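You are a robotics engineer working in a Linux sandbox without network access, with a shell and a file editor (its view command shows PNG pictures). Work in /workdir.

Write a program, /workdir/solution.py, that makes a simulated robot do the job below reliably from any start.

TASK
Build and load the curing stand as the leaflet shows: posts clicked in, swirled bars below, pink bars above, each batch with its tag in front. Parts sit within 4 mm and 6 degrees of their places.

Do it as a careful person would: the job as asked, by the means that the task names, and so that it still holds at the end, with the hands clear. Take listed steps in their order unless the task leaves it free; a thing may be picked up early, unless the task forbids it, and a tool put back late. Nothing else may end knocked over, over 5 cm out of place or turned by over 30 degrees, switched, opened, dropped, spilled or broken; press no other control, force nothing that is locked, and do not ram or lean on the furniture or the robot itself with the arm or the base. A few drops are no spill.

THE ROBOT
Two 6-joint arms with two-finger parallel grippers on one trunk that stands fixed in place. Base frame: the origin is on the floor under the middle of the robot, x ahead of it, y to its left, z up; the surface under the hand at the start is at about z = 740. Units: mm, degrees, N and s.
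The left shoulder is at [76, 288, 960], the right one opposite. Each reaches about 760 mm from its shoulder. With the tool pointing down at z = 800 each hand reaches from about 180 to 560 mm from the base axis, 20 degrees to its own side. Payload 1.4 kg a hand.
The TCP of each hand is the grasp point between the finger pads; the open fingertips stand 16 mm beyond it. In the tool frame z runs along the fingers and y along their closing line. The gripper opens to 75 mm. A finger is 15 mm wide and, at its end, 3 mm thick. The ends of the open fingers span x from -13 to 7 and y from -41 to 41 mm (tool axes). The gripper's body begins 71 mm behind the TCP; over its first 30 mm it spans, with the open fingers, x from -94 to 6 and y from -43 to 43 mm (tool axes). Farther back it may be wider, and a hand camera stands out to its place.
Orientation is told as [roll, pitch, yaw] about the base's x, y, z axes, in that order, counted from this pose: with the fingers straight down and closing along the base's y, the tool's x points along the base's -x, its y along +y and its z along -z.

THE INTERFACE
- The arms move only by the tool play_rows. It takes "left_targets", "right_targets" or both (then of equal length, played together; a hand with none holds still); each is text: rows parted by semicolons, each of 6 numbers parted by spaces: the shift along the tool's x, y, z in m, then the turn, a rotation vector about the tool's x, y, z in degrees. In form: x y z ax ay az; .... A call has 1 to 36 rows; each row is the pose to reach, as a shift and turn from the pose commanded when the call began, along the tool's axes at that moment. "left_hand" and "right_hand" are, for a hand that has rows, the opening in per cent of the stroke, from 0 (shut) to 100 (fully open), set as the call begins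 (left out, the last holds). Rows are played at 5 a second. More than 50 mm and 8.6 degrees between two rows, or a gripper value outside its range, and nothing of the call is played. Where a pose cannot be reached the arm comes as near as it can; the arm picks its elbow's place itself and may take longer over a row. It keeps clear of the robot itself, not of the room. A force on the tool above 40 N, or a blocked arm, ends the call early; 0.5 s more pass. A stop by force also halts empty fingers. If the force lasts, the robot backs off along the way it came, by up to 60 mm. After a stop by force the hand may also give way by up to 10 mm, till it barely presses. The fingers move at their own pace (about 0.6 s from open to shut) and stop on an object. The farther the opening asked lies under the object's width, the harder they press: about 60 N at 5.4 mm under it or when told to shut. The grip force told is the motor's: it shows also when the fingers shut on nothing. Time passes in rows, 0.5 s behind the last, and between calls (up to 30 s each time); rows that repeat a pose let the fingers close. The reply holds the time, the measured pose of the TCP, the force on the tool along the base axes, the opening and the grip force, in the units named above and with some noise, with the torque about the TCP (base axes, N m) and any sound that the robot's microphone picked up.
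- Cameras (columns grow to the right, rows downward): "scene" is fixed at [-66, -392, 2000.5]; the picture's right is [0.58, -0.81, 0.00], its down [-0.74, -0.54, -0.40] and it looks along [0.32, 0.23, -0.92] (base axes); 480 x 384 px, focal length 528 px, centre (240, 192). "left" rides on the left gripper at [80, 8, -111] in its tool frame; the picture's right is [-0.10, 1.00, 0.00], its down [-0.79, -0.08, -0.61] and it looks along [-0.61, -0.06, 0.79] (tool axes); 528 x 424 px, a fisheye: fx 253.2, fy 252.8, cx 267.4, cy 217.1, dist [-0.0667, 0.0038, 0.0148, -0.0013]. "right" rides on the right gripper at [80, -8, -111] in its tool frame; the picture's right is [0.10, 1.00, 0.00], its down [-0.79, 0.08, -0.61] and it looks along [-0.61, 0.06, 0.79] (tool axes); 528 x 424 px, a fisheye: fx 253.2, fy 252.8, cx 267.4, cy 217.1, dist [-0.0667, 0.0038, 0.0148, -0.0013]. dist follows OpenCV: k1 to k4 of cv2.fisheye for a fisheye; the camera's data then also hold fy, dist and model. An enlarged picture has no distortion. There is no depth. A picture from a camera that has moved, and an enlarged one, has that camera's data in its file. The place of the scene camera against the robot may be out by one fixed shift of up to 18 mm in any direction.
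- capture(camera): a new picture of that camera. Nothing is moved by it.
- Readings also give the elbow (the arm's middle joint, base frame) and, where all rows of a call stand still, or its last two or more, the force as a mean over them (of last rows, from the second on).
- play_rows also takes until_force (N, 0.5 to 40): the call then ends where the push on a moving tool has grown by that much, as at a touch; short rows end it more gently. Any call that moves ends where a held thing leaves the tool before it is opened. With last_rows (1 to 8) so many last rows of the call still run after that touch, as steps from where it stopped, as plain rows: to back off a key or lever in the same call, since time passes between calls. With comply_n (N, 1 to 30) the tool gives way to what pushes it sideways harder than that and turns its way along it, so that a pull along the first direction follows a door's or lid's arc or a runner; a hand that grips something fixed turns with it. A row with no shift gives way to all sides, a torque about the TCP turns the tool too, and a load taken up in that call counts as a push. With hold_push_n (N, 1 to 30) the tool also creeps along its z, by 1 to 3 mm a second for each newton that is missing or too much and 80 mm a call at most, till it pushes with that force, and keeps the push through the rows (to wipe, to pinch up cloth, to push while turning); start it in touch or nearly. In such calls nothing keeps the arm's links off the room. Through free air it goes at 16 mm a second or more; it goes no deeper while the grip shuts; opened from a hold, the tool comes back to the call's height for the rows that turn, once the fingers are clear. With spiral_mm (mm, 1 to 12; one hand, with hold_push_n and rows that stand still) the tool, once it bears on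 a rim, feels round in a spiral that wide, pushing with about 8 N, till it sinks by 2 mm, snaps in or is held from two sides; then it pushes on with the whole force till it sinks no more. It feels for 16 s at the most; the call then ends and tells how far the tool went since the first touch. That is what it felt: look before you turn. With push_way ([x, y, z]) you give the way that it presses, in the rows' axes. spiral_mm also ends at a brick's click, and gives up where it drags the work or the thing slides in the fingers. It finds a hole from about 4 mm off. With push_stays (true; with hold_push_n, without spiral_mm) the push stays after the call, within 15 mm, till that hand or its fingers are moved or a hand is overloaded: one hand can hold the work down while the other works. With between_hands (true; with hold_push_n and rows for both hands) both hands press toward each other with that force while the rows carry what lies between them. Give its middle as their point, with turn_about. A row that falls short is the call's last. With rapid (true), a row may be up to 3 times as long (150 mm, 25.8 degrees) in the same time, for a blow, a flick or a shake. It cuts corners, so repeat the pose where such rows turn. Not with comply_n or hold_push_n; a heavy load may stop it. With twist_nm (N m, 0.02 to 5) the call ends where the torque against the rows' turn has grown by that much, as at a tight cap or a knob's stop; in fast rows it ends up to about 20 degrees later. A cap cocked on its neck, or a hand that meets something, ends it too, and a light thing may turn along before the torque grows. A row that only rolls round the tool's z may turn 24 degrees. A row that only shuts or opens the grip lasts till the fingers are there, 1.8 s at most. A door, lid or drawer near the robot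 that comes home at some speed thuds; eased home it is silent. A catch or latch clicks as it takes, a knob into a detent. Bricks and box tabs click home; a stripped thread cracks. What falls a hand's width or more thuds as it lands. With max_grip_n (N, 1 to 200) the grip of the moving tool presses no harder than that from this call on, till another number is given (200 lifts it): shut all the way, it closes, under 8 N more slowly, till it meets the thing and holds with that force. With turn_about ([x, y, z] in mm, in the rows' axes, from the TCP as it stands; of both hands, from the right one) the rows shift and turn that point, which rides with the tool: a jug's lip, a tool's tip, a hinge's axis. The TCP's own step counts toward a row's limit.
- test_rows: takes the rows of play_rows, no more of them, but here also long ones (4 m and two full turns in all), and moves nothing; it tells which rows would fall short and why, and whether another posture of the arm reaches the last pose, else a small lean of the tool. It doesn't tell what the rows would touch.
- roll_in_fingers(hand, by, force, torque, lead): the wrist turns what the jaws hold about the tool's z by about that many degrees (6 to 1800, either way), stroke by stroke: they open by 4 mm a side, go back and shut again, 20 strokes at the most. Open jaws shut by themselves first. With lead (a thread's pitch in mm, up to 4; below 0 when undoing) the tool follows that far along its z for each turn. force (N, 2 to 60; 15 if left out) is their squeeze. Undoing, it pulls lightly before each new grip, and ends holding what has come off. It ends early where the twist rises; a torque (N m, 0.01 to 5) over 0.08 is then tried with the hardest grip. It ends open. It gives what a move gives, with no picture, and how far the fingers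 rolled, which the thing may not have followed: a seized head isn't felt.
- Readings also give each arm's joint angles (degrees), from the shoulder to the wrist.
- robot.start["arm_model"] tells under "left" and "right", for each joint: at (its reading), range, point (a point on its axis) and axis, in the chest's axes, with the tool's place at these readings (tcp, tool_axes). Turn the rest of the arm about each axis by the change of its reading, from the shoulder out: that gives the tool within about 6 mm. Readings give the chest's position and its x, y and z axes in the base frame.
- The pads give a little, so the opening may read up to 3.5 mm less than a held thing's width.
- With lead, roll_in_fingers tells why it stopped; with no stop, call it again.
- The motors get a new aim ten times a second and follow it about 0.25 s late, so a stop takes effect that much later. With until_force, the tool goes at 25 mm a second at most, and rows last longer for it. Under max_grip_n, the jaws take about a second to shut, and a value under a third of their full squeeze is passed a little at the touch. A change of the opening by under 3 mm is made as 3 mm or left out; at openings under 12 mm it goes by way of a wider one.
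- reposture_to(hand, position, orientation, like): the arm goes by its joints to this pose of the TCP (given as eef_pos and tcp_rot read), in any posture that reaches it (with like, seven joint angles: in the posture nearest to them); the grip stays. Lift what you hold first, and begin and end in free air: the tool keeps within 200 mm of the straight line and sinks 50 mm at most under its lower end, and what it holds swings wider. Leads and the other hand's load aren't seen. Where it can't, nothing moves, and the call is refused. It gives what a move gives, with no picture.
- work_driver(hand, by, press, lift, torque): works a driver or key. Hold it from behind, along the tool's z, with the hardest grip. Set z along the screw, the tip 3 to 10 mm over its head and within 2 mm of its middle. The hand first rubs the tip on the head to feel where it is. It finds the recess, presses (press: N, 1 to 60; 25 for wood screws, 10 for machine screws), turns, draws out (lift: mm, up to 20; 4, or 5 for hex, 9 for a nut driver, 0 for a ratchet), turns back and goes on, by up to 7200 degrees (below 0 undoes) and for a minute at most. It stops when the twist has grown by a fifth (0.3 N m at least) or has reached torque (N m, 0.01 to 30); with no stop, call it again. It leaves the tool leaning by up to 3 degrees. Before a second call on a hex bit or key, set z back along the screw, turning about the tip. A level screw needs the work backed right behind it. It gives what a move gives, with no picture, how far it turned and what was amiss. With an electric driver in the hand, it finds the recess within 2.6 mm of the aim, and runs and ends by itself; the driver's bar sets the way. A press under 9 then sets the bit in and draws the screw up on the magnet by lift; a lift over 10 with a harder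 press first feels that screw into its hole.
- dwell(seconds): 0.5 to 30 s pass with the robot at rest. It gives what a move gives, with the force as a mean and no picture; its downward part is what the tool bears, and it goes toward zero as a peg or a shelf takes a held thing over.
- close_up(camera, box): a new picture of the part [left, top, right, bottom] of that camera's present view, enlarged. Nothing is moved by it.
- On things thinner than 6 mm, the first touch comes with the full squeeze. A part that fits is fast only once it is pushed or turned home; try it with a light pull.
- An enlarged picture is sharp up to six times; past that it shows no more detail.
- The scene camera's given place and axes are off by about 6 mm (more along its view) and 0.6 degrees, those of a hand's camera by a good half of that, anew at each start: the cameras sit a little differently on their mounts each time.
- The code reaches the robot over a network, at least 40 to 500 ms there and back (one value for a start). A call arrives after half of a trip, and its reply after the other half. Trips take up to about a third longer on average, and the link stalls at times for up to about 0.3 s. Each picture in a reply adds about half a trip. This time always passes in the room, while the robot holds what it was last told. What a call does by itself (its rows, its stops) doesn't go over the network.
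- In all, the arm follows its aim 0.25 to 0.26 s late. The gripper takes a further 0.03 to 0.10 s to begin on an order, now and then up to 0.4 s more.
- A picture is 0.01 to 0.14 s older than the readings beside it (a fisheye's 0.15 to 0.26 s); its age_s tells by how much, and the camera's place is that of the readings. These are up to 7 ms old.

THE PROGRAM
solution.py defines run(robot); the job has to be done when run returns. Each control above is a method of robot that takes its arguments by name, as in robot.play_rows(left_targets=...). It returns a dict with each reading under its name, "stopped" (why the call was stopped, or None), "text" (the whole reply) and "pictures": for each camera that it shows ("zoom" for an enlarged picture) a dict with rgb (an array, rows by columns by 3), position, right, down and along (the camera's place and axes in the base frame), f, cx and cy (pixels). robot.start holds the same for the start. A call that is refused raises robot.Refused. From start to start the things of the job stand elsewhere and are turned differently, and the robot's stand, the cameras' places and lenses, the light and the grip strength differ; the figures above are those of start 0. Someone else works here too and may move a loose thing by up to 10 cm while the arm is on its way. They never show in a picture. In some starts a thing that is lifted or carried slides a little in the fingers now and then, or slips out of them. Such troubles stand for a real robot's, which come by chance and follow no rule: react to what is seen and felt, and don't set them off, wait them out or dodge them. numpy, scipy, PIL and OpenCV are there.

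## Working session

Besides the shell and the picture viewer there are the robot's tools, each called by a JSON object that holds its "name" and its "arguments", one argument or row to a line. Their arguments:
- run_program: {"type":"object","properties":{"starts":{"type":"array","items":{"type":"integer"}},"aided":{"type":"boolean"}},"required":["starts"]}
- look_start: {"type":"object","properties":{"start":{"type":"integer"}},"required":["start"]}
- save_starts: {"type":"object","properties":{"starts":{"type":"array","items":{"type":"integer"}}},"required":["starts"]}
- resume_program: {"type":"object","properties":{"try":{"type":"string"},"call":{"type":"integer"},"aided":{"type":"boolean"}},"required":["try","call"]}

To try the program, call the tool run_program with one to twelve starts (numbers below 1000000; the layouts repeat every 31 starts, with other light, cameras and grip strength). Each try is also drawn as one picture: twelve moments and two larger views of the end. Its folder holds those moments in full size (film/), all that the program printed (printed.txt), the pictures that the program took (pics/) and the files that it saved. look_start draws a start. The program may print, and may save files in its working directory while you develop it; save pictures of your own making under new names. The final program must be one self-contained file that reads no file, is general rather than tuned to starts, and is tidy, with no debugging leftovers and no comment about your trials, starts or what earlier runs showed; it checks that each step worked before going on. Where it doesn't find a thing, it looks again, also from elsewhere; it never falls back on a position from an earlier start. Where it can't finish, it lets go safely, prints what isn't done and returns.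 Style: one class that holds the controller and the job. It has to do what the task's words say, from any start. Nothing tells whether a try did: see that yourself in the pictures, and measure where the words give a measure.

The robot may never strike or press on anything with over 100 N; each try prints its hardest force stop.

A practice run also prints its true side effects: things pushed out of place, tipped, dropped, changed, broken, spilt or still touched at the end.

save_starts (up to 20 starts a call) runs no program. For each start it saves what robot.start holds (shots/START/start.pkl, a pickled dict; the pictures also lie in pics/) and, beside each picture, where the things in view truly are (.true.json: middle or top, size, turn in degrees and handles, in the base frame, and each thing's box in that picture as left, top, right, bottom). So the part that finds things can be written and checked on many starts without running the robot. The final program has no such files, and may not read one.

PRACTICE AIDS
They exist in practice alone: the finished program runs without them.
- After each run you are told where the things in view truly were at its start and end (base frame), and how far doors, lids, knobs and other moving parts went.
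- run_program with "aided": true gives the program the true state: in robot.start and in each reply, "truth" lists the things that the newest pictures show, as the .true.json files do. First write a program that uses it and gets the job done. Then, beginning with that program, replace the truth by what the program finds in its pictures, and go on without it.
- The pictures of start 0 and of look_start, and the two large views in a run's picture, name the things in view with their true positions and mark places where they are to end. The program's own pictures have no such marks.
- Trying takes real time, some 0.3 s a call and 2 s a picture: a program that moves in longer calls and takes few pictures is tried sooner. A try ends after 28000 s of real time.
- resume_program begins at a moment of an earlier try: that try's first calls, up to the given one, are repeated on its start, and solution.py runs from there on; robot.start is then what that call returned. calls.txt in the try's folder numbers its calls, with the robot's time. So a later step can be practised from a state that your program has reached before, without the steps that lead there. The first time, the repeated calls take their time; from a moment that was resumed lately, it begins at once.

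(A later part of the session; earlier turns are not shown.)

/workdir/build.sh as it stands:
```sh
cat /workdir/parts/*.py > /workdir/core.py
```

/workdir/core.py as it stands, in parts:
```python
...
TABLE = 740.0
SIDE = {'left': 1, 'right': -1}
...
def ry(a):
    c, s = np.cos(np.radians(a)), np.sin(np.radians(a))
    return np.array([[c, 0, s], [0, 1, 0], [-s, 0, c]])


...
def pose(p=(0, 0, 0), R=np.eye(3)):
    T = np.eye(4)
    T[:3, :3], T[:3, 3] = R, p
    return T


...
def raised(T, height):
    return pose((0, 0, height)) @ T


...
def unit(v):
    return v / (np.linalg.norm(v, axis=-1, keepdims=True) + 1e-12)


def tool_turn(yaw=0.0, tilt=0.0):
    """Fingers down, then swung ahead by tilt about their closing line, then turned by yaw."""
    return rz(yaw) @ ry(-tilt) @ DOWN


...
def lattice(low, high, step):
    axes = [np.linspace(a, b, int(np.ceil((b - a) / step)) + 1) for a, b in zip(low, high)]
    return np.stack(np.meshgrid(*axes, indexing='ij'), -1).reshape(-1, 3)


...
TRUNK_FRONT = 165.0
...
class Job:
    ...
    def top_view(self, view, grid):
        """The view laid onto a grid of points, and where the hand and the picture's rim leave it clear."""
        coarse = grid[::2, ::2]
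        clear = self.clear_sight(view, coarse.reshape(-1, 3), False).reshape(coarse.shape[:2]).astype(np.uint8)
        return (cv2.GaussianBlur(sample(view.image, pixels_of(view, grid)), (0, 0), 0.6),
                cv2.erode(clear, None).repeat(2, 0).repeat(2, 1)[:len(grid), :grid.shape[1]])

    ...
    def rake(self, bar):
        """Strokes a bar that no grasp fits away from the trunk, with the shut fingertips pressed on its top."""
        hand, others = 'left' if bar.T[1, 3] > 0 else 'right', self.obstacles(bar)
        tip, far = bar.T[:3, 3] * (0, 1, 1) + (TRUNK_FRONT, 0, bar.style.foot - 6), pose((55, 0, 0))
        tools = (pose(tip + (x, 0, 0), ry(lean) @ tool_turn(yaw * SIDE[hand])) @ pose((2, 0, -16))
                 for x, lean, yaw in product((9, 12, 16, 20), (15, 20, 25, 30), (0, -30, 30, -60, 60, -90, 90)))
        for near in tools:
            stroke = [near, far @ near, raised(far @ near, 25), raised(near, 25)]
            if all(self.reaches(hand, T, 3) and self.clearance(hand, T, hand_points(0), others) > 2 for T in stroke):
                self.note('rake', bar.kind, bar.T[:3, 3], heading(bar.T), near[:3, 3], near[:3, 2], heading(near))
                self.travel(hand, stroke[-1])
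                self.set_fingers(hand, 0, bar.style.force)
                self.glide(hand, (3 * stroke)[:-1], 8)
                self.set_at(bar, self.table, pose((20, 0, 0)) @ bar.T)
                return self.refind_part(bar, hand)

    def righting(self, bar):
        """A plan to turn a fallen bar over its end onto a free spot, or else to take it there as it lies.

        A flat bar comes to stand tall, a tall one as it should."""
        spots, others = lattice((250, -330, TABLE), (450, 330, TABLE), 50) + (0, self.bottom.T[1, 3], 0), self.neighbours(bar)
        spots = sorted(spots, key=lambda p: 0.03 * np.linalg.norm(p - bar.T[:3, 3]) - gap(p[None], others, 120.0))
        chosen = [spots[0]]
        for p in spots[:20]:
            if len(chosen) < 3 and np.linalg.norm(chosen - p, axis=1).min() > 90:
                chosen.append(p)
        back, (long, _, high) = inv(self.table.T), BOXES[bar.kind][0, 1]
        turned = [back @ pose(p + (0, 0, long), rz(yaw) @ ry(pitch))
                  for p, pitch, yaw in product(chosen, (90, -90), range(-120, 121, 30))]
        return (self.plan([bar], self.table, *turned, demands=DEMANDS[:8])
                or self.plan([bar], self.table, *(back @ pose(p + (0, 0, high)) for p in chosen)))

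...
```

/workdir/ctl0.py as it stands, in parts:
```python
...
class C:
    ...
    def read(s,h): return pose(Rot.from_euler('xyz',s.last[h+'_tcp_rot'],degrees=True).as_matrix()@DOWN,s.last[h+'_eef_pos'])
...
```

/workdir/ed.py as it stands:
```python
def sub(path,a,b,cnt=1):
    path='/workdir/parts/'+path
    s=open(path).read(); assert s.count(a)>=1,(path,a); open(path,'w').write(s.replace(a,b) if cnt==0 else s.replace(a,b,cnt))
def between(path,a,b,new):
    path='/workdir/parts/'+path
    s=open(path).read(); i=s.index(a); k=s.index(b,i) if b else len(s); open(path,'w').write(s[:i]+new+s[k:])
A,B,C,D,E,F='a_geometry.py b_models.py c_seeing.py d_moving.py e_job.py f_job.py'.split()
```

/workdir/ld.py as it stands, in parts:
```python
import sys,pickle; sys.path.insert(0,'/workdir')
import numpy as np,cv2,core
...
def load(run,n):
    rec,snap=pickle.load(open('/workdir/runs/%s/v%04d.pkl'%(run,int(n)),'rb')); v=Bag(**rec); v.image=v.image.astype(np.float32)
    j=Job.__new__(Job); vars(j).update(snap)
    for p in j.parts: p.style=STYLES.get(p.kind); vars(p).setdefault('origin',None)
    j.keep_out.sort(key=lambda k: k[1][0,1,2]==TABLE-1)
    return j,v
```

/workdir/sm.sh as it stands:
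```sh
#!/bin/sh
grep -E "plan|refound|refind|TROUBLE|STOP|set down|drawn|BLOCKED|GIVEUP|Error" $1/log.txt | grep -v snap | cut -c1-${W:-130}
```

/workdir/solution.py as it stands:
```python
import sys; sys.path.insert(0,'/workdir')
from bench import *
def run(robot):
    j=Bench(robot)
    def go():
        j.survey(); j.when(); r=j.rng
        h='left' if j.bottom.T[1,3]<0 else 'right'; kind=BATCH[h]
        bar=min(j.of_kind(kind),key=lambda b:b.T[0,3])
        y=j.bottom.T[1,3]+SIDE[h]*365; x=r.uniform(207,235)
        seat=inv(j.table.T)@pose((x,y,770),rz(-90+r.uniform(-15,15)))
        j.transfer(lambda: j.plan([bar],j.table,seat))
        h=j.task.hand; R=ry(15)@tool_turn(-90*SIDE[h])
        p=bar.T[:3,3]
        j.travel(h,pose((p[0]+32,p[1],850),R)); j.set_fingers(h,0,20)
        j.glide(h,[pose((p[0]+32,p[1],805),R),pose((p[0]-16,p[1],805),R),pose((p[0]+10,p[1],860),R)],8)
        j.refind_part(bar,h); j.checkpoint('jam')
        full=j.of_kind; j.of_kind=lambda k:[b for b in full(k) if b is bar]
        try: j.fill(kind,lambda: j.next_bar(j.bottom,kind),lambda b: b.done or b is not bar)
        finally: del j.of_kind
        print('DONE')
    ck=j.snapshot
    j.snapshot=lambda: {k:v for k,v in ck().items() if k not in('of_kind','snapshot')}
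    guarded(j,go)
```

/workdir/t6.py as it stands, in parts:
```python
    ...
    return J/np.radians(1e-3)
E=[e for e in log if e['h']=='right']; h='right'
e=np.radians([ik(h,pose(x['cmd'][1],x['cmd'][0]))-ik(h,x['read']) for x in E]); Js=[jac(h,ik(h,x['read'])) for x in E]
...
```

{"name": "run_program", "arguments": {
  "starts": [0,1,2,3,7,8,10,13]
}}

```text
start 0: the program ran to its end; ended at 132 s after 44 calls; force stops 0; side effects: cr swirl0 on the floor; picture: runs/074_start0/film.png
truly, at the start (base frame, mm): bottom slatted shelf middle [408.0, -118.0, 748.0], turned -92.0 degrees; green-ended shelf middle [243.0, -127.0, 748.0], turned -93.0 degrees; swirled soap bar middle [209.0, 144.0, 770.0], turned -111.0 degrees; swirled soap bar middle [273.0, 133.0, 770.0], turned -90.0 degrees; swirled soap bar middle [337.0, 144.0, 770.0], turned -81.0 degrees; swirled soap bar middle [403.0, 133.0, 770.0], turned -92.0 degrees; swirled soap bar middle [458.0, 150.0, 770.0], turned -94.0 degrees; swirled soap bar middle [528.0, 144.0, 770.0], turned -86.0 degrees; batch tag middle [538.0, 32.0, 764.0], turned -94.0 degrees; rose clay soap bar middle [210.0, -376.0, 770.0], turned -106.0 degrees; rose clay soap bar middle [267.0, -377.0, 770.0], turned -90.0 degrees; rose clay soap bar middle [330.0, -396.0, 770.0], turned -94.0 degrees; rose clay soap bar middle [389.0, -393.0, 770.0], turned -95.0 degrees; rose clay soap bar middle [450.0, -371.0, 770.0], turned -70.0 degrees; rose clay soap bar middle [523.0, -404.0, 770.0], turned -102.0 degrees; batch tag middle [520.0, -238.0, 764.0], turned -94.0 degrees
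truly, at the end (base frame, mm): bottom slatted shelf middle [408.0, -118.0, 748.0], turned -92.0 degrees; green-ended shelf middle [243.0, -127.0, 748.0], turned -93.0 degrees; swirled soap bar middle [375.0, 139.0, 30.0], turned 106.0 degrees; swirled soap bar middle [273.0, 133.0, 770.0], turned -90.0 degrees; swirled soap bar middle [337.0, 144.0, 770.0], turned -81.0 degrees; swirled soap bar middle [403.0, 133.0, 770.0], turned -92.0 degrees; swirled soap bar middle [458.0, 150.0, 770.0], turned -94.0 degrees; swirled soap bar middle [528.0, 144.0, 770.0], turned -86.0 degrees; batch tag middle [538.0, 32.0, 764.0], turned -94.0 degrees; rose clay soap bar middle [210.0, -376.0, 770.0], turned -106.0 degrees; rose clay soap bar middle [267.0, -377.0, 770.0], turned -90.0 degrees; rose clay soap bar middle [330.0, -396.0, 770.0], turned -94.0 degrees; rose clay soap bar middle [389.0, -393.0, 770.0], turned -95.0 degrees; rose clay soap bar middle [450.0, -371.0, 770.0], turned -70.0 degrees; rose clay soap bar middle [523.0, -404.0, 770.0], turned -102.0 degrees; batch tag middle [520.0, -238.0, 764.0], turned -94.0 degrees
core.Trouble: the swirled bar is not seen in its place

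start 1: the program ran to its end; ended at 350 s after 108 calls; force stops 0; side effects: none; picture: runs/074_start1/film.png
truly, at the start (base frame, mm): bottom slatted shelf middle [462.0, 35.0, 748.0], turned -91.0 degrees; green-ended shelf middle [297.0, 43.0, 748.0], turned -89.0 degrees; swirled soap bar middle [253.0, 281.0, 770.0], turned -87.0 degrees; swirled soap bar middle [304.0, 302.0, 770.0], turned -84.0 degrees; swirled soap bar middle [357.0, 305.0, 770.0], turned -94.0 degrees; swirled soap bar middle [441.0, 302.0, 770.0], turned -87.0 degrees; swirled soap bar middle [513.0, 286.0, 770.0], turned -93.0 degrees; swirled soap bar middle [575.0, 265.0, 770.0], turned -69.0 degrees; batch tag middle [580.0, 168.0, 764.0], turned -89.0 degrees; rose clay soap bar middle [254.0, -215.0, 770.0], turned -79.0 degrees; rose clay soap bar middle [320.0, -257.0, 770.0], turned -110.0 degrees; rose clay soap bar middle [379.0, -214.0, 770.0], turned -92.0 degrees; rose clay soap bar middle [435.0, -237.0, 770.0], turned -80.0 degrees; rose clay soap bar middle [511.0, -218.0, 770.0], turned -85.0 degrees; rose clay soap bar middle [585.0, -241.0, 770.0], turned -98.0 degrees; batch tag middle [585.0, -102.0, 764.0], turned -89.0 degrees
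truly, at the end (base frame, mm): bottom slatted shelf middle [462.0, 35.0, 748.0], turned -90.0 degrees; green-ended shelf middle [297.0, 43.0, 748.0], turned -89.0 degrees; swirled soap bar middle [253.0, 281.0, 770.0], turned -87.0 degrees; swirled soap bar middle [304.0, 302.0, 770.0], turned -84.0 degrees; swirled soap bar middle [357.0, 305.0, 770.0], turned -94.0 degrees; swirled soap bar middle [441.0, 302.0, 770.0], turned -87.0 degrees; swirled soap bar middle [513.0, 286.0, 770.0], turned -93.0 degrees; swirled soap bar middle [575.0, 265.0, 770.0], turned -69.0 degrees; batch tag middle [580.0, 168.0, 764.0], turned -89.0 degrees; rose clay soap bar middle [473.0, 155.0, 778.0], turned -1.0 degrees; rose clay soap bar middle [320.0, -257.0, 770.0], turned -110.0 degrees; rose clay soap bar middle [379.0, -214.0, 770.0], turned -92.0 degrees; rose clay soap bar middle [435.0, -237.0, 770.0], turned -80.0 degrees; rose clay soap bar middle [511.0, -218.0, 770.0], turned -85.0 degrees; rose clay soap bar middle [585.0, -241.0, 770.0], turned -98.0 degrees; batch tag middle [585.0, -102.0, 764.0], turned -89.0 degrees
DONE

start 2: the program ran to its end; ended at 127 s after 44 calls; force stops 0; side effects: cr swirl0 on the floor; picture: runs/074_start2/film.png
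truly, at the start (base frame, mm): bottom slatted shelf middle [415.0, -20.0, 748.0], turned -90.0 degrees; green-ended shelf middle [267.0, -7.0, 748.0], turned -90.0 degrees; swirled soap bar middle [199.0, 224.0, 770.0], turned -78.0 degrees; swirled soap bar middle [279.0, 245.0, 770.0], turned -85.0 degrees; swirled soap bar middle [339.0, 235.0, 770.0], turned -92.0 degrees; swirled soap bar middle [395.0, 262.0, 770.0], turned -81.0 degrees; swirled soap bar middle [450.0, 240.0, 770.0], turned -95.0 degrees; swirled soap bar middle [562.0, 241.0, 770.0], turned -77.0 degrees; batch tag middle [525.0, 100.0, 764.0], turned -87.0 degrees; rose clay soap bar middle [200.0, -275.0, 770.0], turned -95.0 degrees; rose clay soap bar middle [278.0, -255.0, 770.0], turned -85.0 degrees; rose clay soap bar middle [338.0, -300.0, 770.0], turned -92.0 degrees; rose clay soap bar middle [397.0, -304.0, 770.0], turned -86.0 degrees; rose clay soap bar middle [450.0, -297.0, 770.0], turned -87.0 degrees; rose clay soap bar middle [519.0, -273.0, 770.0], turned -93.0 degrees; batch tag middle [537.0, -170.0, 764.0], turned -87.0 degrees
truly, at the end (base frame, mm): bottom slatted shelf middle [415.0, -20.0, 748.0], turned -90.0 degrees; green-ended shelf middle [267.0, -7.0, 748.0], turned -90.0 degrees; swirled soap bar middle [219.0, 700.0, 30.0], turned 90.0 degrees; swirled soap bar middle [279.0, 245.0, 770.0], turned -85.0 degrees; swirled soap bar middle [339.0, 235.0, 770.0], turned -92.0 degrees; swirled soap bar middle [395.0, 262.0, 770.0], turned -81.0 degrees; swirled soap bar middle [450.0, 240.0, 770.0], turned -95.0 degrees; swirled soap bar middle [562.0, 241.0, 770.0], turned -77.0 degrees; batch tag middle [525.0, 100.0, 764.0], turned -87.0 degrees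; rose clay soap bar middle [200.0, -275.0, 770.0], turned -95.0 degrees; rose clay soap bar middle [278.0, -255.0, 770.0], turned -85.0 degrees; rose clay soap bar middle [338.0, -300.0, 770.0], turned -92.0 degrees; rose clay soap bar middle [397.0, -304.0, 770.0], turned -86.0 degrees; rose clay soap bar middle [450.0, -297.0, 770.0], turned -87.0 degrees; rose clay soap bar middle [519.0, -273.0, 770.0], turned -93.0 degrees; batch tag middle [537.0, -170.0, 764.0], turned -87.0 degrees
core.Trouble: the swirled bar is not seen in its place

start 3: the program ran to its end; ended at 137 s after 46 calls; force stops 0; side effects: cr swirl0 on the floor; picture: runs/074_start3/film.png
truly, at the start (base frame, mm): bottom slatted shelf middle [472.0, -29.0, 748.0], turned -88.0 degrees; green-ended shelf middle [302.0, -31.0, 748.0], turned -93.0 degrees; swirled soap bar middle [266.0, 224.0, 770.0], turned -100.0 degrees; swirled soap bar middle [328.0, 269.0, 770.0], turned -96.0 degrees; swirled soap bar middle [382.0, 224.0, 770.0], turned -97.0 degrees; swirled soap bar middle [439.0, 209.0, 770.0], turned -95.0 degrees; swirled soap bar middle [510.0, 244.0, 770.0], turned -95.0 degrees; swirled soap bar middle [581.0, 239.0, 770.0], turned -73.0 degrees; batch tag middle [601.0, 110.0, 764.0], turned -90.0 degrees; rose clay soap bar middle [263.0, -299.0, 770.0], turned -95.0 degrees; rose clay soap bar middle [329.0, -301.0, 770.0], turned -87.0 degrees; rose clay soap bar middle [384.0, -318.0, 770.0], turned -91.0 degrees; rose clay soap bar middle [430.0, -266.0, 770.0], turned -89.0 degrees; rose clay soap bar middle [481.0, -302.0, 770.0], turned -94.0 degrees; rose clay soap bar middle [553.0, -279.0, 770.0], turned -106.0 degrees; batch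 tag middle [603.0, -160.0, 764.0], turned -90.0 degrees
truly, at the end (base frame, mm): bottom slatted shelf middle [472.0, -29.0, 748.0], turned -88.0 degrees; green-ended shelf middle [302.0, -31.0, 748.0], turned -93.0 degrees; swirled soap bar middle [35.0, 827.0, 30.0], turned 110.0 degrees; swirled soap bar middle [328.0, 269.0, 770.0], turned -96.0 degrees; swirled soap bar middle [382.0, 224.0, 770.0], turned -97.0 degrees; swirled soap bar middle [439.0, 209.0, 770.0], turned -95.0 degrees; swirled soap bar middle [510.0, 244.0, 770.0], turned -95.0 degrees; swirled soap bar middle [581.0, 239.0, 770.0], turned -73.0 degrees; batch tag middle [601.0, 110.0, 764.0], turned -90.0 degrees; rose clay soap bar middle [263.0, -299.0, 770.0], turned -95.0 degrees; rose clay soap bar middle [329.0, -301.0, 770.0], turned -87.0 degrees; rose clay soap bar middle [384.0, -318.0, 770.0], turned -91.0 degrees; rose clay soap bar middle [430.0, -266.0, 770.0], turned -89.0 degrees; rose clay soap bar middle [481.0, -302.0, 770.0], turned -94.0 degrees; rose clay soap bar middle [553.0, -279.0, 770.0], turned -106.0 degrees; batch tag middle [603.0, -160.0, 764.0], turned -90.0 degrees
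core.Trouble: the swirled bar is not seen in its place

start 7: the program ran to its end; ended at 116 s after 45 calls; force stops 0; side effects: cr swirl0 on the floor; picture: runs/074_start7/film.png
truly, at the start (base frame, mm): bottom slatted shelf middle [413.0, -81.0, 748.0], turned -94.0 degrees; green-ended shelf middle [240.0, -80.0, 748.0], turned -88.0 degrees; swirled soap bar middle [211.0, 163.0, 770.0], turned -90.0 degrees; swirled soap bar middle [262.0, 151.0, 770.0], turned -94.0 degrees; swirled soap bar middle [343.0, 186.0, 770.0], turned -91.0 degrees; swirled soap bar middle [391.0, 204.0, 770.0], turned -94.0 degrees; swirled soap bar middle [446.0, 172.0, 770.0], turned -79.0 degrees; swirled soap bar middle [526.0, 193.0, 770.0], turned -77.0 degrees; batch tag middle [547.0, 79.0, 764.0], turned -94.0 degrees; rose clay soap bar middle [209.0, -362.0, 770.0], turned -104.0 degrees; rose clay soap bar middle [267.0, -352.0, 770.0], turned -95.0 degrees; rose clay soap bar middle [314.0, -323.0, 770.0], turned -90.0 degrees; rose clay soap bar middle [370.0, -334.0, 770.0], turned -88.0 degrees; rose clay soap bar middle [447.0, -346.0, 770.0], turned -92.0 degrees; rose clay soap bar middle [519.0, -315.0, 770.0], turned -112.0 degrees; batch tag middle [529.0, -190.0, 764.0], turned -94.0 degrees
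truly, at the end (base frame, mm): bottom slatted shelf middle [413.0, -81.0, 748.0], turned -94.0 degrees; green-ended shelf middle [240.0, -80.0, 748.0], turned -88.0 degrees; swirled soap bar middle [235.0, 531.0, 30.0], turned -90.0 degrees; swirled soap bar middle [262.0, 151.0, 770.0], turned -94.0 degrees; swirled soap bar middle [343.0, 186.0, 770.0], turned -91.0 degrees; swirled soap bar middle [391.0, 204.0, 770.0], turned -94.0 degrees; swirled soap bar middle [446.0, 172.0, 770.0], turned -79.0 degrees; swirled soap bar middle [526.0, 193.0, 770.0], turned -77.0 degrees; batch tag middle [547.0, 79.0, 764.0], turned -94.0 degrees; rose clay soap bar middle [209.0, -362.0, 770.0], turned -104.0 degrees; rose clay soap bar middle [267.0, -352.0, 770.0], turned -95.0 degrees; rose clay soap bar middle [314.0, -323.0, 770.0], turned -90.0 degrees; rose clay soap bar middle [370.0, -334.0, 770.0], turned -88.0 degrees; rose clay soap bar middle [447.0, -346.0, 770.0], turned -92.0 degrees; rose clay soap bar middle [519.0, -315.0, 770.0], turned -112.0 degrees; batch tag middle [529.0, -190.0, 764.0], turned -94.0 degrees
core.Trouble: the swirled bar is not seen in its place

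start 8: the program ran to its end; ended at 130 s after 43 calls; force stops 0; side effects: none; picture: runs/074_start8/film.png
truly, at the start (base frame, mm): bottom slatted shelf middle [422.0, 80.0, 748.0], turned -91.0 degrees; green-ended shelf middle [240.0, 82.0, 748.0], turned -91.0 degrees; swirled soap bar middle [210.0, 319.0, 770.0], turned -78.0 degrees; swirled soap bar middle [266.0, 348.0, 770.0], turned -87.0 degrees; swirled soap bar middle [322.0, 323.0, 770.0], turned -83.0 degrees; swirled soap bar middle [401.0, 369.0, 770.0], turned -88.0 degrees; swirled soap bar middle [450.0, 326.0, 770.0], turned -86.0 degrees; swirled soap bar middle [525.0, 343.0, 770.0], turned -100.0 degrees; batch tag middle [558.0, 203.0, 764.0], turned -96.0 degrees; rose clay soap bar middle [207.0, -153.0, 770.0], turned -101.0 degrees; rose clay soap bar middle [263.0, -180.0, 770.0], turned -90.0 degrees; rose clay soap bar middle [327.0, -212.0, 770.0], turned -100.0 degrees; rose clay soap bar middle [396.0, -187.0, 770.0], turned -91.0 degrees; rose clay soap bar middle [457.0, -193.0, 770.0], turned -86.0 degrees; rose clay soap bar middle [529.0, -164.0, 770.0], turned -56.0 degrees; batch tag middle [530.0, -65.0, 764.0], turned -96.0 degrees
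truly, at the end (base frame, mm): bottom slatted shelf middle [422.0, 80.0, 748.0], turned -91.0 degrees; green-ended shelf middle [240.0, 82.0, 748.0], turned -91.0 degrees; swirled soap bar middle [266.0, 348.0, 770.0], turned -87.0 degrees; swirled soap bar middle [322.0, 323.0, 770.0], turned -83.0 degrees; swirled soap bar middle [401.0, 369.0, 770.0], turned -88.0 degrees; swirled soap bar middle [450.0, 326.0, 770.0], turned -86.0 degrees; swirled soap bar middle [525.0, 343.0, 770.0], turned -100.0 degrees; batch tag middle [558.0, 203.0, 764.0], turned -96.0 degrees; rose clay soap bar middle [232.0, -287.0, 770.0], turned -89.0 degrees; rose clay soap bar middle [263.0, -180.0, 770.0], turned -90.0 degrees; rose clay soap bar middle [327.0, -212.0, 770.0], turned -100.0 degrees; rose clay soap bar middle [396.0, -187.0, 770.0], turned -91.0 degrees; rose clay soap bar middle [457.0, -193.0, 770.0], turned -86.0 degrees; rose clay soap bar middle [529.0, -164.0, 770.0], turned -56.0 degrees; batch tag middle [530.0, -65.0, 764.0], turned -96.0 degrees; corner post middle [552.0, 144.0, 805.0], turned 84.0 degrees
core.Trouble: the left hand finds no clear way

start 10: the program ran to its end; ended at 169 s after 51 calls; force stops 0; side effects: cr swirl0 on the floor; picture: runs/074_start10/film.png
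truly, at the start (base frame, mm): bottom slatted shelf middle [409.0, -64.0, 748.0], turned -91.0 degrees; green-ended shelf middle [257.0, -63.0, 748.0], turned -90.0 degrees; swirled soap bar middle [215.0, 218.0, 770.0], turned -94.0 degrees; swirled soap bar middle [272.0, 199.0, 770.0], turned -86.0 degrees; swirled soap bar middle [322.0, 215.0, 770.0], turned -94.0 degrees; swirled soap bar middle [398.0, 168.0, 770.0], turned -97.0 degrees; swirled soap bar middle [454.0, 184.0, 770.0], turned -86.0 degrees; swirled soap bar middle [522.0, 218.0, 770.0], turned -103.0 degrees; batch tag middle [527.0, 63.0, 764.0], turned -87.0 degrees; rose clay soap bar middle [204.0, -304.0, 770.0], turned -80.0 degrees; rose clay soap bar middle [282.0, -354.0, 770.0], turned -93.0 degrees; rose clay soap bar middle [335.0, -329.0, 770.0], turned -93.0 degrees; rose clay soap bar middle [399.0, -309.0, 770.0], turned -98.0 degrees; rose clay soap bar middle [462.0, -358.0, 770.0], turned -93.0 degrees; rose clay soap bar middle [568.0, -310.0, 770.0], turned -91.0 degrees; batch tag middle [541.0, -207.0, 764.0], turned -87.0 degrees
truly, at the end (base frame, mm): bottom slatted shelf middle [409.0, -64.0, 748.0], turned -91.0 degrees; green-ended shelf middle [257.0, -63.0, 748.0], turned -90.0 degrees; swirled soap bar middle [542.0, 731.0, 14.0], turned 49.0 degrees; swirled soap bar middle [273.0, 200.0, 770.0], turned -88.0 degrees; swirled soap bar middle [322.0, 215.0, 770.0], turned -94.0 degrees; swirled soap bar middle [398.0, 168.0, 770.0], turned -97.0 degrees; swirled soap bar middle [454.0, 184.0, 770.0], turned -86.0 degrees; swirled soap bar middle [522.0, 218.0, 770.0], turned -103.0 degrees; batch tag middle [527.0, 63.0, 764.0], turned -87.0 degrees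; rose clay soap bar middle [204.0, -304.0, 770.0], turned -80.0 degrees; rose clay soap bar middle [282.0, -354.0, 770.0], turned -93.0 degrees; rose clay soap bar middle [335.0, -329.0, 770.0], turned -93.0 degrees; rose clay soap bar middle [399.0, -309.0, 770.0], turned -98.0 degrees; rose clay soap bar middle [462.0, -358.0, 770.0], turned -93.0 degrees; rose clay soap bar middle [568.0, -310.0, 770.0], turned -91.0 degrees; batch tag middle [541.0, -207.0, 764.0], turned -87.0 degrees
core.Trouble: the swirled bar is not seen in its place

start 13: the program ran to its end; ended at 118 s after 44 calls; force stops 0; side effects: none; picture: runs/074_start13/film.png
truly, at the start (base frame, mm): bottom slatted shelf middle [425.0, 80.0, 748.0], turned -88.0 degrees; green-ended shelf middle [257.0, 89.0, 748.0], turned -87.0 degrees; swirled soap bar middle [204.0, 344.0, 770.0], turned -87.0 degrees; swirled soap bar middle [269.0, 360.0, 770.0], turned -94.0 degrees; swirled soap bar middle [317.0, 329.0, 770.0], turned -88.0 degrees; swirled soap bar middle [391.0, 328.0, 770.0], turned -79.0 degrees; swirled soap bar middle [462.0, 345.0, 770.0], turned -95.0 degrees; swirled soap bar middle [534.0, 353.0, 770.0], turned -71.0 degrees; batch tag middle [539.0, 208.0, 764.0], turned -90.0 degrees; rose clay soap bar middle [198.0, -191.0, 770.0], turned -103.0 degrees; rose clay soap bar middle [260.0, -202.0, 770.0], turned -83.0 degrees; rose clay soap bar middle [324.0, -192.0, 770.0], turned -107.0 degrees; rose clay soap bar middle [388.0, -199.0, 770.0], turned -96.0 degrees; rose clay soap bar middle [444.0, -180.0, 770.0], turned -78.0 degrees; rose clay soap bar middle [528.0, -159.0, 770.0], turned -88.0 degrees; batch tag middle [539.0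, -62.0, 764.0], turned -90.0 degrees
truly, at the end (base frame, mm): bottom slatted shelf middle [425.0, 80.0, 748.0], turned -88.0 degrees; green-ended shelf middle [257.0, 89.0, 748.0], turned -87.0 degrees; swirled soap bar middle [269.0, 360.0, 770.0], turned -94.0 degrees; swirled soap bar middle [317.0, 329.0, 770.0], turned -88.0 degrees; swirled soap bar middle [391.0, 328.0, 770.0], turned -79.0 degrees; swirled soap bar middle [462.0, 345.0, 770.0], turned -95.0 degrees; swirled soap bar middle [534.0, 353.0, 770.0], turned -71.0 degrees; batch tag middle [539.0, 208.0, 764.0], turned -90.0 degrees; rose clay soap bar middle [228.0, -286.0, 770.0], turned -96.0 degrees; rose clay soap bar middle [260.0, -202.0, 770.0], turned -83.0 degrees; rose clay soap bar middle [324.0, -192.0, 770.0], turned -107.0 degrees; rose clay soap bar middle [388.0, -199.0, 770.0], turned -96.0 degrees; rose clay soap bar middle [444.0, -180.0, 770.0], turned -78.0 degrees; rose clay soap bar middle [528.0, -159.0, 770.0], turned -88.0 degrees; batch tag middle [539.0, -62.0, 764.0], turned -90.0 degrees; corner post middle [539.0, 148.0, 805.0], turned 90.0 degrees
core.Trouble: the left hand finds no clear way
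```

```bash
cd /workdir && cat ld.py; ls runs/074_start0 | tr '\n' ' '; cat > tedge.py <<'EOF'
import sys,glob; sys.path.insert(0,'/workdir')
from ld import *
ims=[]
for s in (0,2,3,7,8,13):
    run='074_start%d'%s
    ns=sorted(int(p[-8:-4]) for p in glob.glob('/workdir/runs/%s/v*.pkl'%run))
    acc=0;w=1e-6
    vs=[load(run,n) for n in ns]
    j=vs[-1][0] if isinstance(vs[-1][0],Job) else vs[-1][1]
    ym=j.bottom.T[1,3]
    xs,ys=np.arange(760,60,-2.),np.arange(560,-560,-2.)
    grid=np.stack(np.meshgrid(xs,ys+ym,[740.],indexing='ij'),-1)[:,:,0]
    for a,b in vs:
        jj,v=(a,b) if isinstance(a,Job) else (b,a)
        if v.lens.get('model')!='fisheye' or not hasattr(v,'support') or max(v.support.values(),default=0)<.6: continue
        top,clear=jj.top_view(v,grid)
        k=clear*unit((v.tool@v.mount)[:3,3]-grid)[...,2]**4
        acc=acc+top*k[...,None]; w=w+k
    im=np.clip(acc/w[...,None],0,255).astype(np.uint8)[:,:,::-1].copy()
    for y in (400,350,300,-300,-350,-400): 
        u=int((560-y)/2); im[::4,u]=(0,255,255); cv2.putText(im,str(y),(u-12,12+12*(y%100==50)),0,.35,(0,255,255))
    for x in (150,200): im[int((760-x)/2),::4]=(0,255,255)
    ims.append(im)
cv2.imwrite('v/m.jpg',np.vstack([np.hstack(ims[:3]),np.hstack(ims[3:])]))
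EOF
python3 tedge.py
```

```text
import sys,pickle; sys.path.insert(0,'/workdir')
import numpy as np,cv2,core
from core import *
np.set_printoptions(precision=2,suppress=True,linewidth=200)
def load(run,n):
    rec,snap=pickle.load(open('/workdir/runs/%s/v%04d.pkl'%(run,int(n)),'rb')); v=Bag(**rec); v.image=v.image.astype(np.float32)
    j=Job.__new__(Job); vars(j).update(snap)
    for p in j.parts: p.style=STYLES.get(p.kind); vars(p).setdefault('origin',None)
    j.keep_out.sort(key=lambda k: k[1][0,1,2]==TABLE-1)
    return j,v
calls.txt ck0023_swirled_bar.pkl ck0044_end.pkl film film.png log.txt o0002.jpg o0004.jpg o0006.jpg o0008.jpg o0010.jpg o0012.jpg o0015.jpg o0017.jpg o0019.jpg o0021.jpg o0023.jpg o0028.jpg o0030.jpg o0033.jpg o0039.jpg o0044.jpg pics printed.txt solution.py v0002.pkl v0004.pkl v0006.pkl v0008.pkl v0010.pkl v0012.pkl v0015.pkl v0017.pkl v0019.pkl v0021.pkl v0023.pkl v0028.pkl v0030.pkl v0033.pkl v0039.pkl v0044.pkl 
```

View /workdir/v/m.jpg

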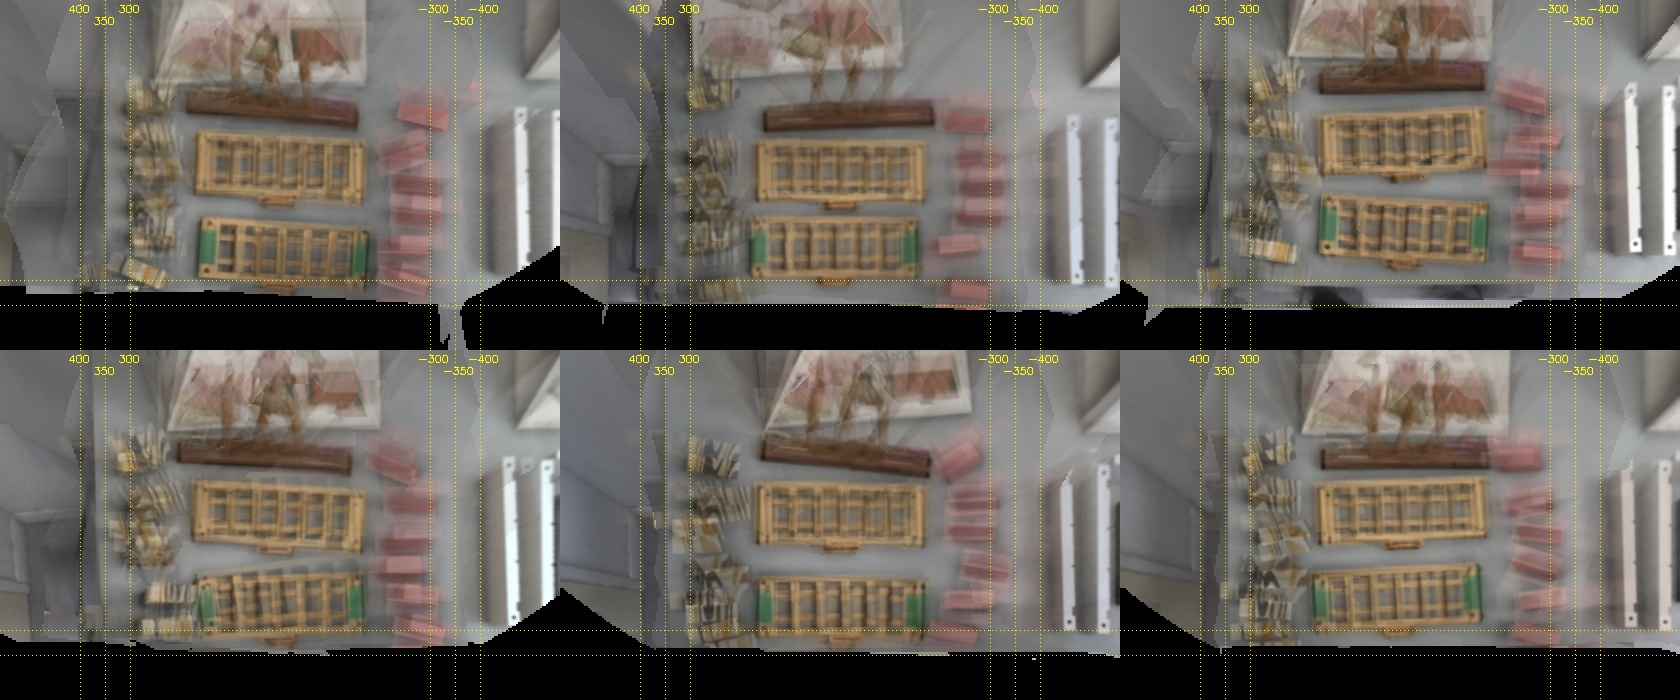

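```bash
cd /workdir && W=200 sh sm.sh runs/074_start1; grep rake runs/074_start1/log.txt; cat > e44.py <<'EOF'
from ed import *
sub(F,"lattice((250, -330, TABLE), (450, 330, TABLE), 50)","lattice((250, -330, TABLE), (450, 290, TABLE), 50)")
sub(F,'''        tip, far = bar.T[:3, 3] * (0, 1, 1) + (TRUNK_FRONT, 0, bar.style.foot - 6), pose((55, 0, 0))
        tools = (pose(tip + (x, 0, 0), ry(lean) @ tool_turn(yaw * SIDE[hand])) @ pose((2, 0, -16))
                 for x, lean, yaw in product((9, 12, 16, 20), (15, 20, 25, 30), (0, -30, 30, -60, 60, -90, 90)))
''','''        (x, y, z), far = raised(bar.T, bar.style.foot - 6)[:3, 3], pose((55, 0, 0))
        tools = (pose((max(x, TRUNK_FRONT + berth), y, z), ry(lean) @ tool_turn(yaw * SIDE[hand])) @ pose((2, 0, -16))
                 for berth, lean, yaw in product((9, 12, 16, 20), (15, 20, 25, 30), (0, -30, 30, -60, 60, -90, 90)))
''')
EOF
python3 e44.py && sh build.sh && python3 - <<'EOF'
s=open('solution.py').read()
s=s.replace("h='left' if j.bottom.T[1,3]<0 else 'right'","h='right'").replace("SIDE[h]*365","SIDE[h]*362").replace("h=j.task.hand; R","R").replace("r.uniform(207,235)","r.uniform(210,235)")
open('solution.py','w').write(s); open('bench_rake.py','w').write(s)
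EOF
grep -h "bottom slatted" -r shots/*/pics/000_scene.true.json 2>/dev/null | head -3; python3 - <<'EOF'
import glob,pickle,sys
sys.path.insert(0,'/workdir')
from ld import *
seen={}
for p in sorted(glob.glob('/workdir/runs/06[178]_start*/ck*_swirled_bar.pkl')):
    s=int(p.split('start')[1].split('/')[0])%31
    if s in seen: continue
    d=pickle.load(open(p,'rb')); seen[s]=d['bottom'].T[:2,3].round()
print({k:tuple(int(x) for x in v) for k,v in sorted(seen.items())})
EOF
```

```text
23 71 plan pink bar 15 right turn 180 0 tilt 0.00 lean 0 at [0.00 0.00 13.0] open 52 spare 8 [12.0 18.5] J3 145.61
40 126 set down [0.33 -0.40 -0.10 0.08 0.42 -0.01] [-1.40 1.10 9.8]
56 192 refound pink bar 0.87 [201.7 -325.5 770.0] -90.50 [('pink bar', 0.04), ('pink bar', 0.04), ('pink bar', 0.87), ('pink bar', 0.87), ('pink bar', 0.87), ('pink bar', 0.86), ('pink bar', 0.86), ('
56 192 plan pink bar 15 right turn 180 0 tilt 10.00 lean 17 at [0.00 0.00 8.0] open 52 spare 2 [9.4 20.0] J3 140.32
67 236 drawn [30.0 0.00 0.00] 27.90
69 242 TROUBLE the fingers have no good hold of the pink bar
77 271 refound pink bar 0.85 [223.9 -327.4 771.6] -90.46 [('pink bar', 0.85), ('pink bar', 0.85), ('pink bar', 0.85), ('pink bar', 0.84), ('pink bar', 0.84), ('pink bar', 0.83), ('pink bar', 0.81), ('
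77 271 plan pink bar 15 left turn 0 0 tilt 35.00 lean 7 at [-20.0 0.00 22.0] open 48 spare 4 [8.0 20.0] J3 37.67
{"time_s": 0.0, "things": [{"name": "bottom slatted shelf", "centre": [408.0, -118.0, 748.0], "size": [340.0, 131.0, 17.0], "yaw": -92.0, "tilt": 0, "foot_top_z": [740.0, 757.0], "box": [191, 141, 322, 249]}, {"name": "green-ended shelf", "centre": [243.0, -127.0, 748.0], "size": [340.0, 131.0, 17.0], "yaw": -93.0, "tilt": 0, "foot_top_z": [740.0, 757.0], "box": [154, 187, 289, 305]}, {"name": "swirled soap bar", "centre": [209.0, 144.0, 770.0], "size": [83.0, 60.0, 28.0], "yaw": -111.0, "tilt": 90, "foot_top_z": [740.0, 800.0], "box": [110, 174, 139, 213]}, {"name": "swirled soap bar", "centre": [273.0, 133.0, 770.0], "size": [83.0, 60.0, 28.0], "yaw": -90.0, "tilt": 90, "foot_top_z": [740.0, 800.0], "box": [127, 161, 161, 195]}, {"name": "swirled soap bar", "centre": [337.0, 144.0, 770.0], "size": [83.0, 60.0, 28.0], "yaw": -81.0, "tilt": 90, "foot_top_z": [740.0, 800.0], "box": [139, 142, 174, 173]}, {"name": "swirled soap bar", "centre": [403.0, 133.0, 770.0], "size": [83.0, 60.0, 28.0], "yaw": -92.0, "tilt": 90, "foot_top_z": [740.0, 800.0], "box": [160, 130, 192, 159]}, {"name": "swirled soap bar", "centre": [458.0, 150.0, 770.0], "size": [83.0, 60.0, 28.0], "yaw": -94.0, "tilt": 90, "foot_top_z": [740.0, 800.0], "box": [176, 120, 199, 142]}, {"name": "swirled soap bar", "centre": [528.0, 144.0, 770.0], "size": [83.0, 60.0, 28.0], "yaw": -86.0, "tilt": 90, "foot_top_z": [740.0, 800.0], "box": [189, 93, 217, 124]}, {"name": "batch tag", "centre": [538.0, 32.0, 764.0], "size": [50.0, 3.0, 36.0], "yaw": -94.0, "tilt": 0, "foot_top_z": [746.0, 782.0], "box": [229, 119, 244, 135]}, {"name": "rose clay soap bar", "centre": [210.0, -376.0, 770.0], "size": [83.0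, 60.0, 28.0], "yaw": -106.0, "tilt": 90, "foot_top_z": [740.0, 800.0], "box": [278, 295, 312, 335]}, {"name": "rose clay soap bar", "centre": [267.0, -377.0, 770.0], "size": [83.0, 60.0, 28.0], "yaw": -90.0, "tilt": 90, "foot_top_z": [740.0, 800.0], "box": [290, 278, 328, 313]}, {"name": "rose clay soap bar", "centre": [330.0, -396.0, 770.0], "size": [83.0, 60.0, 28.0], "yaw": -94.0, "tilt": 90, "foot_top_z": [740.0, 800.0], "box": [311, 261, 349, 297]}, {"name": "rose clay soap bar", "centre": [389.0, -393.0, 770.0], "size": [83.0, 60.0, 28.0], "yaw": -95.0, "tilt": 90, "foot_top_z": [740.0, 800.0], "box": [323, 241, 361, 277]}, {"name": "rose clay soap bar", "centre": [450.0, -371.0, 770.0], "size": [83.0, 60.0, 28.0], "yaw": -70.0, "tilt": 90, "foot_top_z": [740.0, 800.0], "box": [328, 222, 367, 248]}, {"name": "rose clay soap bar", "centre": [523.0, -404.0, 770.0], "size": [83.0, 60.0, 28.0], "yaw": -102.0, "tilt": 90, "foot_top_z": [740.0, 800.0], "box": [356, 201, 392, 239]}, {"name": "batch tag", "centre": [520.0, -238.0, 764.0], "size": [50.0, 3.0, 36.0], "yaw": -94.0, "tilt": 0, "foot_top_z": [746.0, 782.0], "box": [309, 177, 326, 193]}]}
{"time_s": 0.0, "things": [{"name": "bottom slatted shelf", "centre": [462.0, 35.0, 748.0], "size": [340.0, 131.0, 17.0], "yaw": -91.0, "tilt": 0, "foot_top_z": [740.0, 757.0], "box": [216, 157, 284, 242]}, {"name": "green-ended shelf", "centre": [297.0, 43.0, 748.0], "size": [340.0, 131.0, 17.0], "yaw": -89.0, "tilt": 0, "foot_top_z": [740.0, 757.0], "box": [167, 182, 239, 263]}, {"name": "swirled soap bar", "centre": [253.0, 281.0, 770.0], "size": [83.0, 60.0, 28.0], "yaw": -87.0, "tilt": 90, "foot_top_z": [740.0, 800.0], "box": [138, 157, 152, 183]}, {"name": "swirled soap bar", "centre": [304.0, 302.0, 770.0], "size": [83.0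, 60.0, 28.0], "yaw": -84.0, "tilt": 90, "foot_top_z": [740.0, 800.0], "box": [149, 147, 165, 163]}, {"name": "swirled soap bar", "centre": [357.0, 305.0, 770.0], "size": [83.0, 60.0, 28.0], "yaw": -94.0, "tilt": 90, "foot_top_z": [740.0, 800.0], "box": [164, 141, 175, 156]}, {"name": "swirled soap bar", "centre": [441.0, 302.0, 770.0], "size": [83.0, 60.0, 28.0], "yaw": -87.0, "tilt": 90, "foot_top_z": [740.0, 800.0]}, {"name": "swirled soap bar", "centre": [513.0, 286.0, 770.0], "size": [83.0, 60.0, 28.0], "yaw": -93.0, "tilt": 90, "foot_top_z": [740.0, 800.0]}, {"name": "swirled soap bar", "centre": [575.0, 265.0, 770.0], "size": [83.0, 60.0, 28.0], "yaw": -69.0, "tilt": 90, "foot_top_z": [740.0, 800.0], "box": [221, 128, 243, 152]}, {"name": "batch tag", "centre": [580.0, 168.0, 764.0], "size": [50.0, 3.0, 36.0], "yaw": -89.0, "tilt": 0, "foot_top_z": [746.0, 782.0], "box": [243, 149, 252, 162]}, {"name": "rose clay soap bar", "centre": [254.0, -215.0, 770.0], "size": [83.0, 60.0, 28.0], "yaw": -79.0, "tilt": 90, "foot_top_z": [740.0, 800.0], "box": [209, 262, 235, 296]}, {"name": "rose clay soap bar", "centre": [320.0, -257.0, 770.0], "size": [83.0, 60.0, 28.0], "yaw": -110.0, "tilt": 90, "foot_top_z": [740.0, 800.0], "box": [242, 261, 257, 298]}, {"name": "rose clay soap bar", "centre": [379.0, -214.0, 770.0], "size": [83.0, 60.0, 28.0], "yaw": -92.0, "tilt": 90, "foot_top_z": [740.0, 800.0], "box": [247, 242, 270, 277]}, {"name": "rose clay soap bar", "centre": [435.0, -237.0, 770.0], "size": [83.0, 60.0, 28.0], "yaw": -80.0, "tilt": 90, "foot_top_z": [740.0, 800.0], "box": [265, 240, 292, 273]}, {"name": "rose clay soap bar", "centre": [511.0, -218.0, 770.0], "size": [83.0, 60.0, 28.0], "yaw": -85.0, "tilt": 90, "foot_top_z": [740.0, 800.0], "box": [283, 225, 308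, 258]}, {"name": "rose clay soap bar", "centre": [585.0, -241.0, 770.0], "size": [83.0, 60.0, 28.0], "yaw": -98.0, "tilt": 90, "foot_top_z": [740.0, 800.0], "box": [308, 219, 331, 253]}, {"name": "batch tag", "centre": [585.0, -102.0, 764.0], "size": [50.0, 3.0, 36.0], "yaw": -89.0, "tilt": 0, "foot_top_z": [746.0, 782.0], "box": [288, 199, 298, 214]}]}
{"time_s": 0.0, "things": [{"name": "bottom slatted shelf", "centre": [415.0, -20.0, 748.0], "size": [340.0, 131.0, 17.0], "yaw": -90.0, "tilt": 0, "foot_top_z": [740.0, 757.0], "box": [180, 210, 318, 285]}, {"name": "green-ended shelf", "centre": [267.0, -7.0, 748.0], "size": [340.0, 131.0, 17.0], "yaw": -90.0, "tilt": 0, "foot_top_z": [740.0, 757.0], "box": [264, 221, 396, 316]}, {"name": "swirled soap bar", "centre": [199.0, 224.0, 770.0], "size": [83.0, 60.0, 28.0], "yaw": -78.0, "tilt": 90, "foot_top_z": [740.0, 800.0], "box": [339, 279, 370, 363]}, {"name": "swirled soap bar", "centre": [279.0, 245.0, 770.0], "size": [83.0, 60.0, 28.0], "yaw": -85.0, "tilt": 90, "foot_top_z": [740.0, 800.0], "box": [255, 274, 301, 358]}, {"name": "swirled soap bar", "centre": [339.0, 235.0, 770.0], "size": [83.0, 60.0, 28.0], "yaw": -92.0, "tilt": 90, "foot_top_z": [740.0, 800.0], "box": [206, 263, 260, 340]}, {"name": "swirled soap bar", "centre": [395.0, 262.0, 770.0], "size": [83.0, 60.0, 28.0], "yaw": -81.0, "tilt": 90, "foot_top_z": [740.0, 800.0], "box": [155, 262, 204, 341]}, {"name": "swirled soap bar", "centre": [450.0, 240.0, 770.0], "size": [83.0, 60.0, 28.0], "yaw": -95.0, "tilt": 90, "foot_top_z": [740.0, 800.0], "box": [121, 251, 181, 322]}, {"name": "swirled soap bar", "centre": [562.0, 241.0, 770.0], "size": [83.0, 60.0, 28.0], "yaw": -77.0, "tilt": 90, "foot_top_z": [740.0, 800.0], "box": [55, 239, 106, 304]}, {"name":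 "batch tag", "centre": [525.0, 100.0, 764.0], "size": [50.0, 3.0, 36.0], "yaw": -87.0, "tilt": 0, "foot_top_z": [746.0, 782.0], "box": [154, 231, 173, 254]}, {"name": "rose clay soap bar", "centre": [200.0, -275.0, 770.0], "size": [83.0, 60.0, 28.0], "yaw": -95.0, "tilt": 90, "foot_top_z": [740.0, 800.0], "box": [402, 190, 427, 230]}, {"name": "rose clay soap bar", "centre": [278.0, -255.0, 770.0], "size": [83.0, 60.0, 28.0], "yaw": -85.0, "tilt": 90, "foot_top_z": [740.0, 800.0], "box": [361, 188, 383, 226]}, {"name": "rose clay soap bar", "centre": [338.0, -300.0, 770.0], "size": [83.0, 60.0, 28.0], "yaw": -92.0, "tilt": 90, "foot_top_z": [740.0, 800.0], "box": [335, 181, 360, 219]}, {"name": "rose clay soap bar", "centre": [397.0, -304.0, 770.0], "size": [83.0, 60.0, 28.0], "yaw": -86.0, "tilt": 90, "foot_top_z": [740.0, 800.0], "box": [309, 178, 332, 215]}, {"name": "rose clay soap bar", "centre": [450.0, -297.0, 770.0], "size": [83.0, 60.0, 28.0], "yaw": -87.0, "tilt": 90, "foot_top_z": [740.0, 800.0], "box": [284, 176, 307, 212]}, {"name": "rose clay soap bar", "centre": [519.0, -273.0, 770.0], "size": [83.0, 60.0, 28.0], "yaw": -93.0, "tilt": 90, "foot_top_z": [740.0, 800.0], "box": [247, 176, 276, 211]}, {"name": "batch tag", "centre": [537.0, -170.0, 764.0], "size": [50.0, 3.0, 36.0], "yaw": -87.0, "tilt": 0, "foot_top_z": [746.0, 782.0], "box": [228, 194, 239, 212]}]}
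{0: (416, -124), 1: (458, 40), 2: (411, -25), 3: (474, -29), 4: (427, 82), 5: (415, -77), 6: (442, 88), 15: (480, -82), 17: (452, 16), 19: (472, -67), 20: (437, 32), 21: (413, 17), 22: (418, 34), 23: (472, 90), 24: (413, -23), 25: (454, 32), 26: (422, -68), 27: (466, 18), 28: (418, -59), 29: (409, -13), 30: (415, 75)}
```

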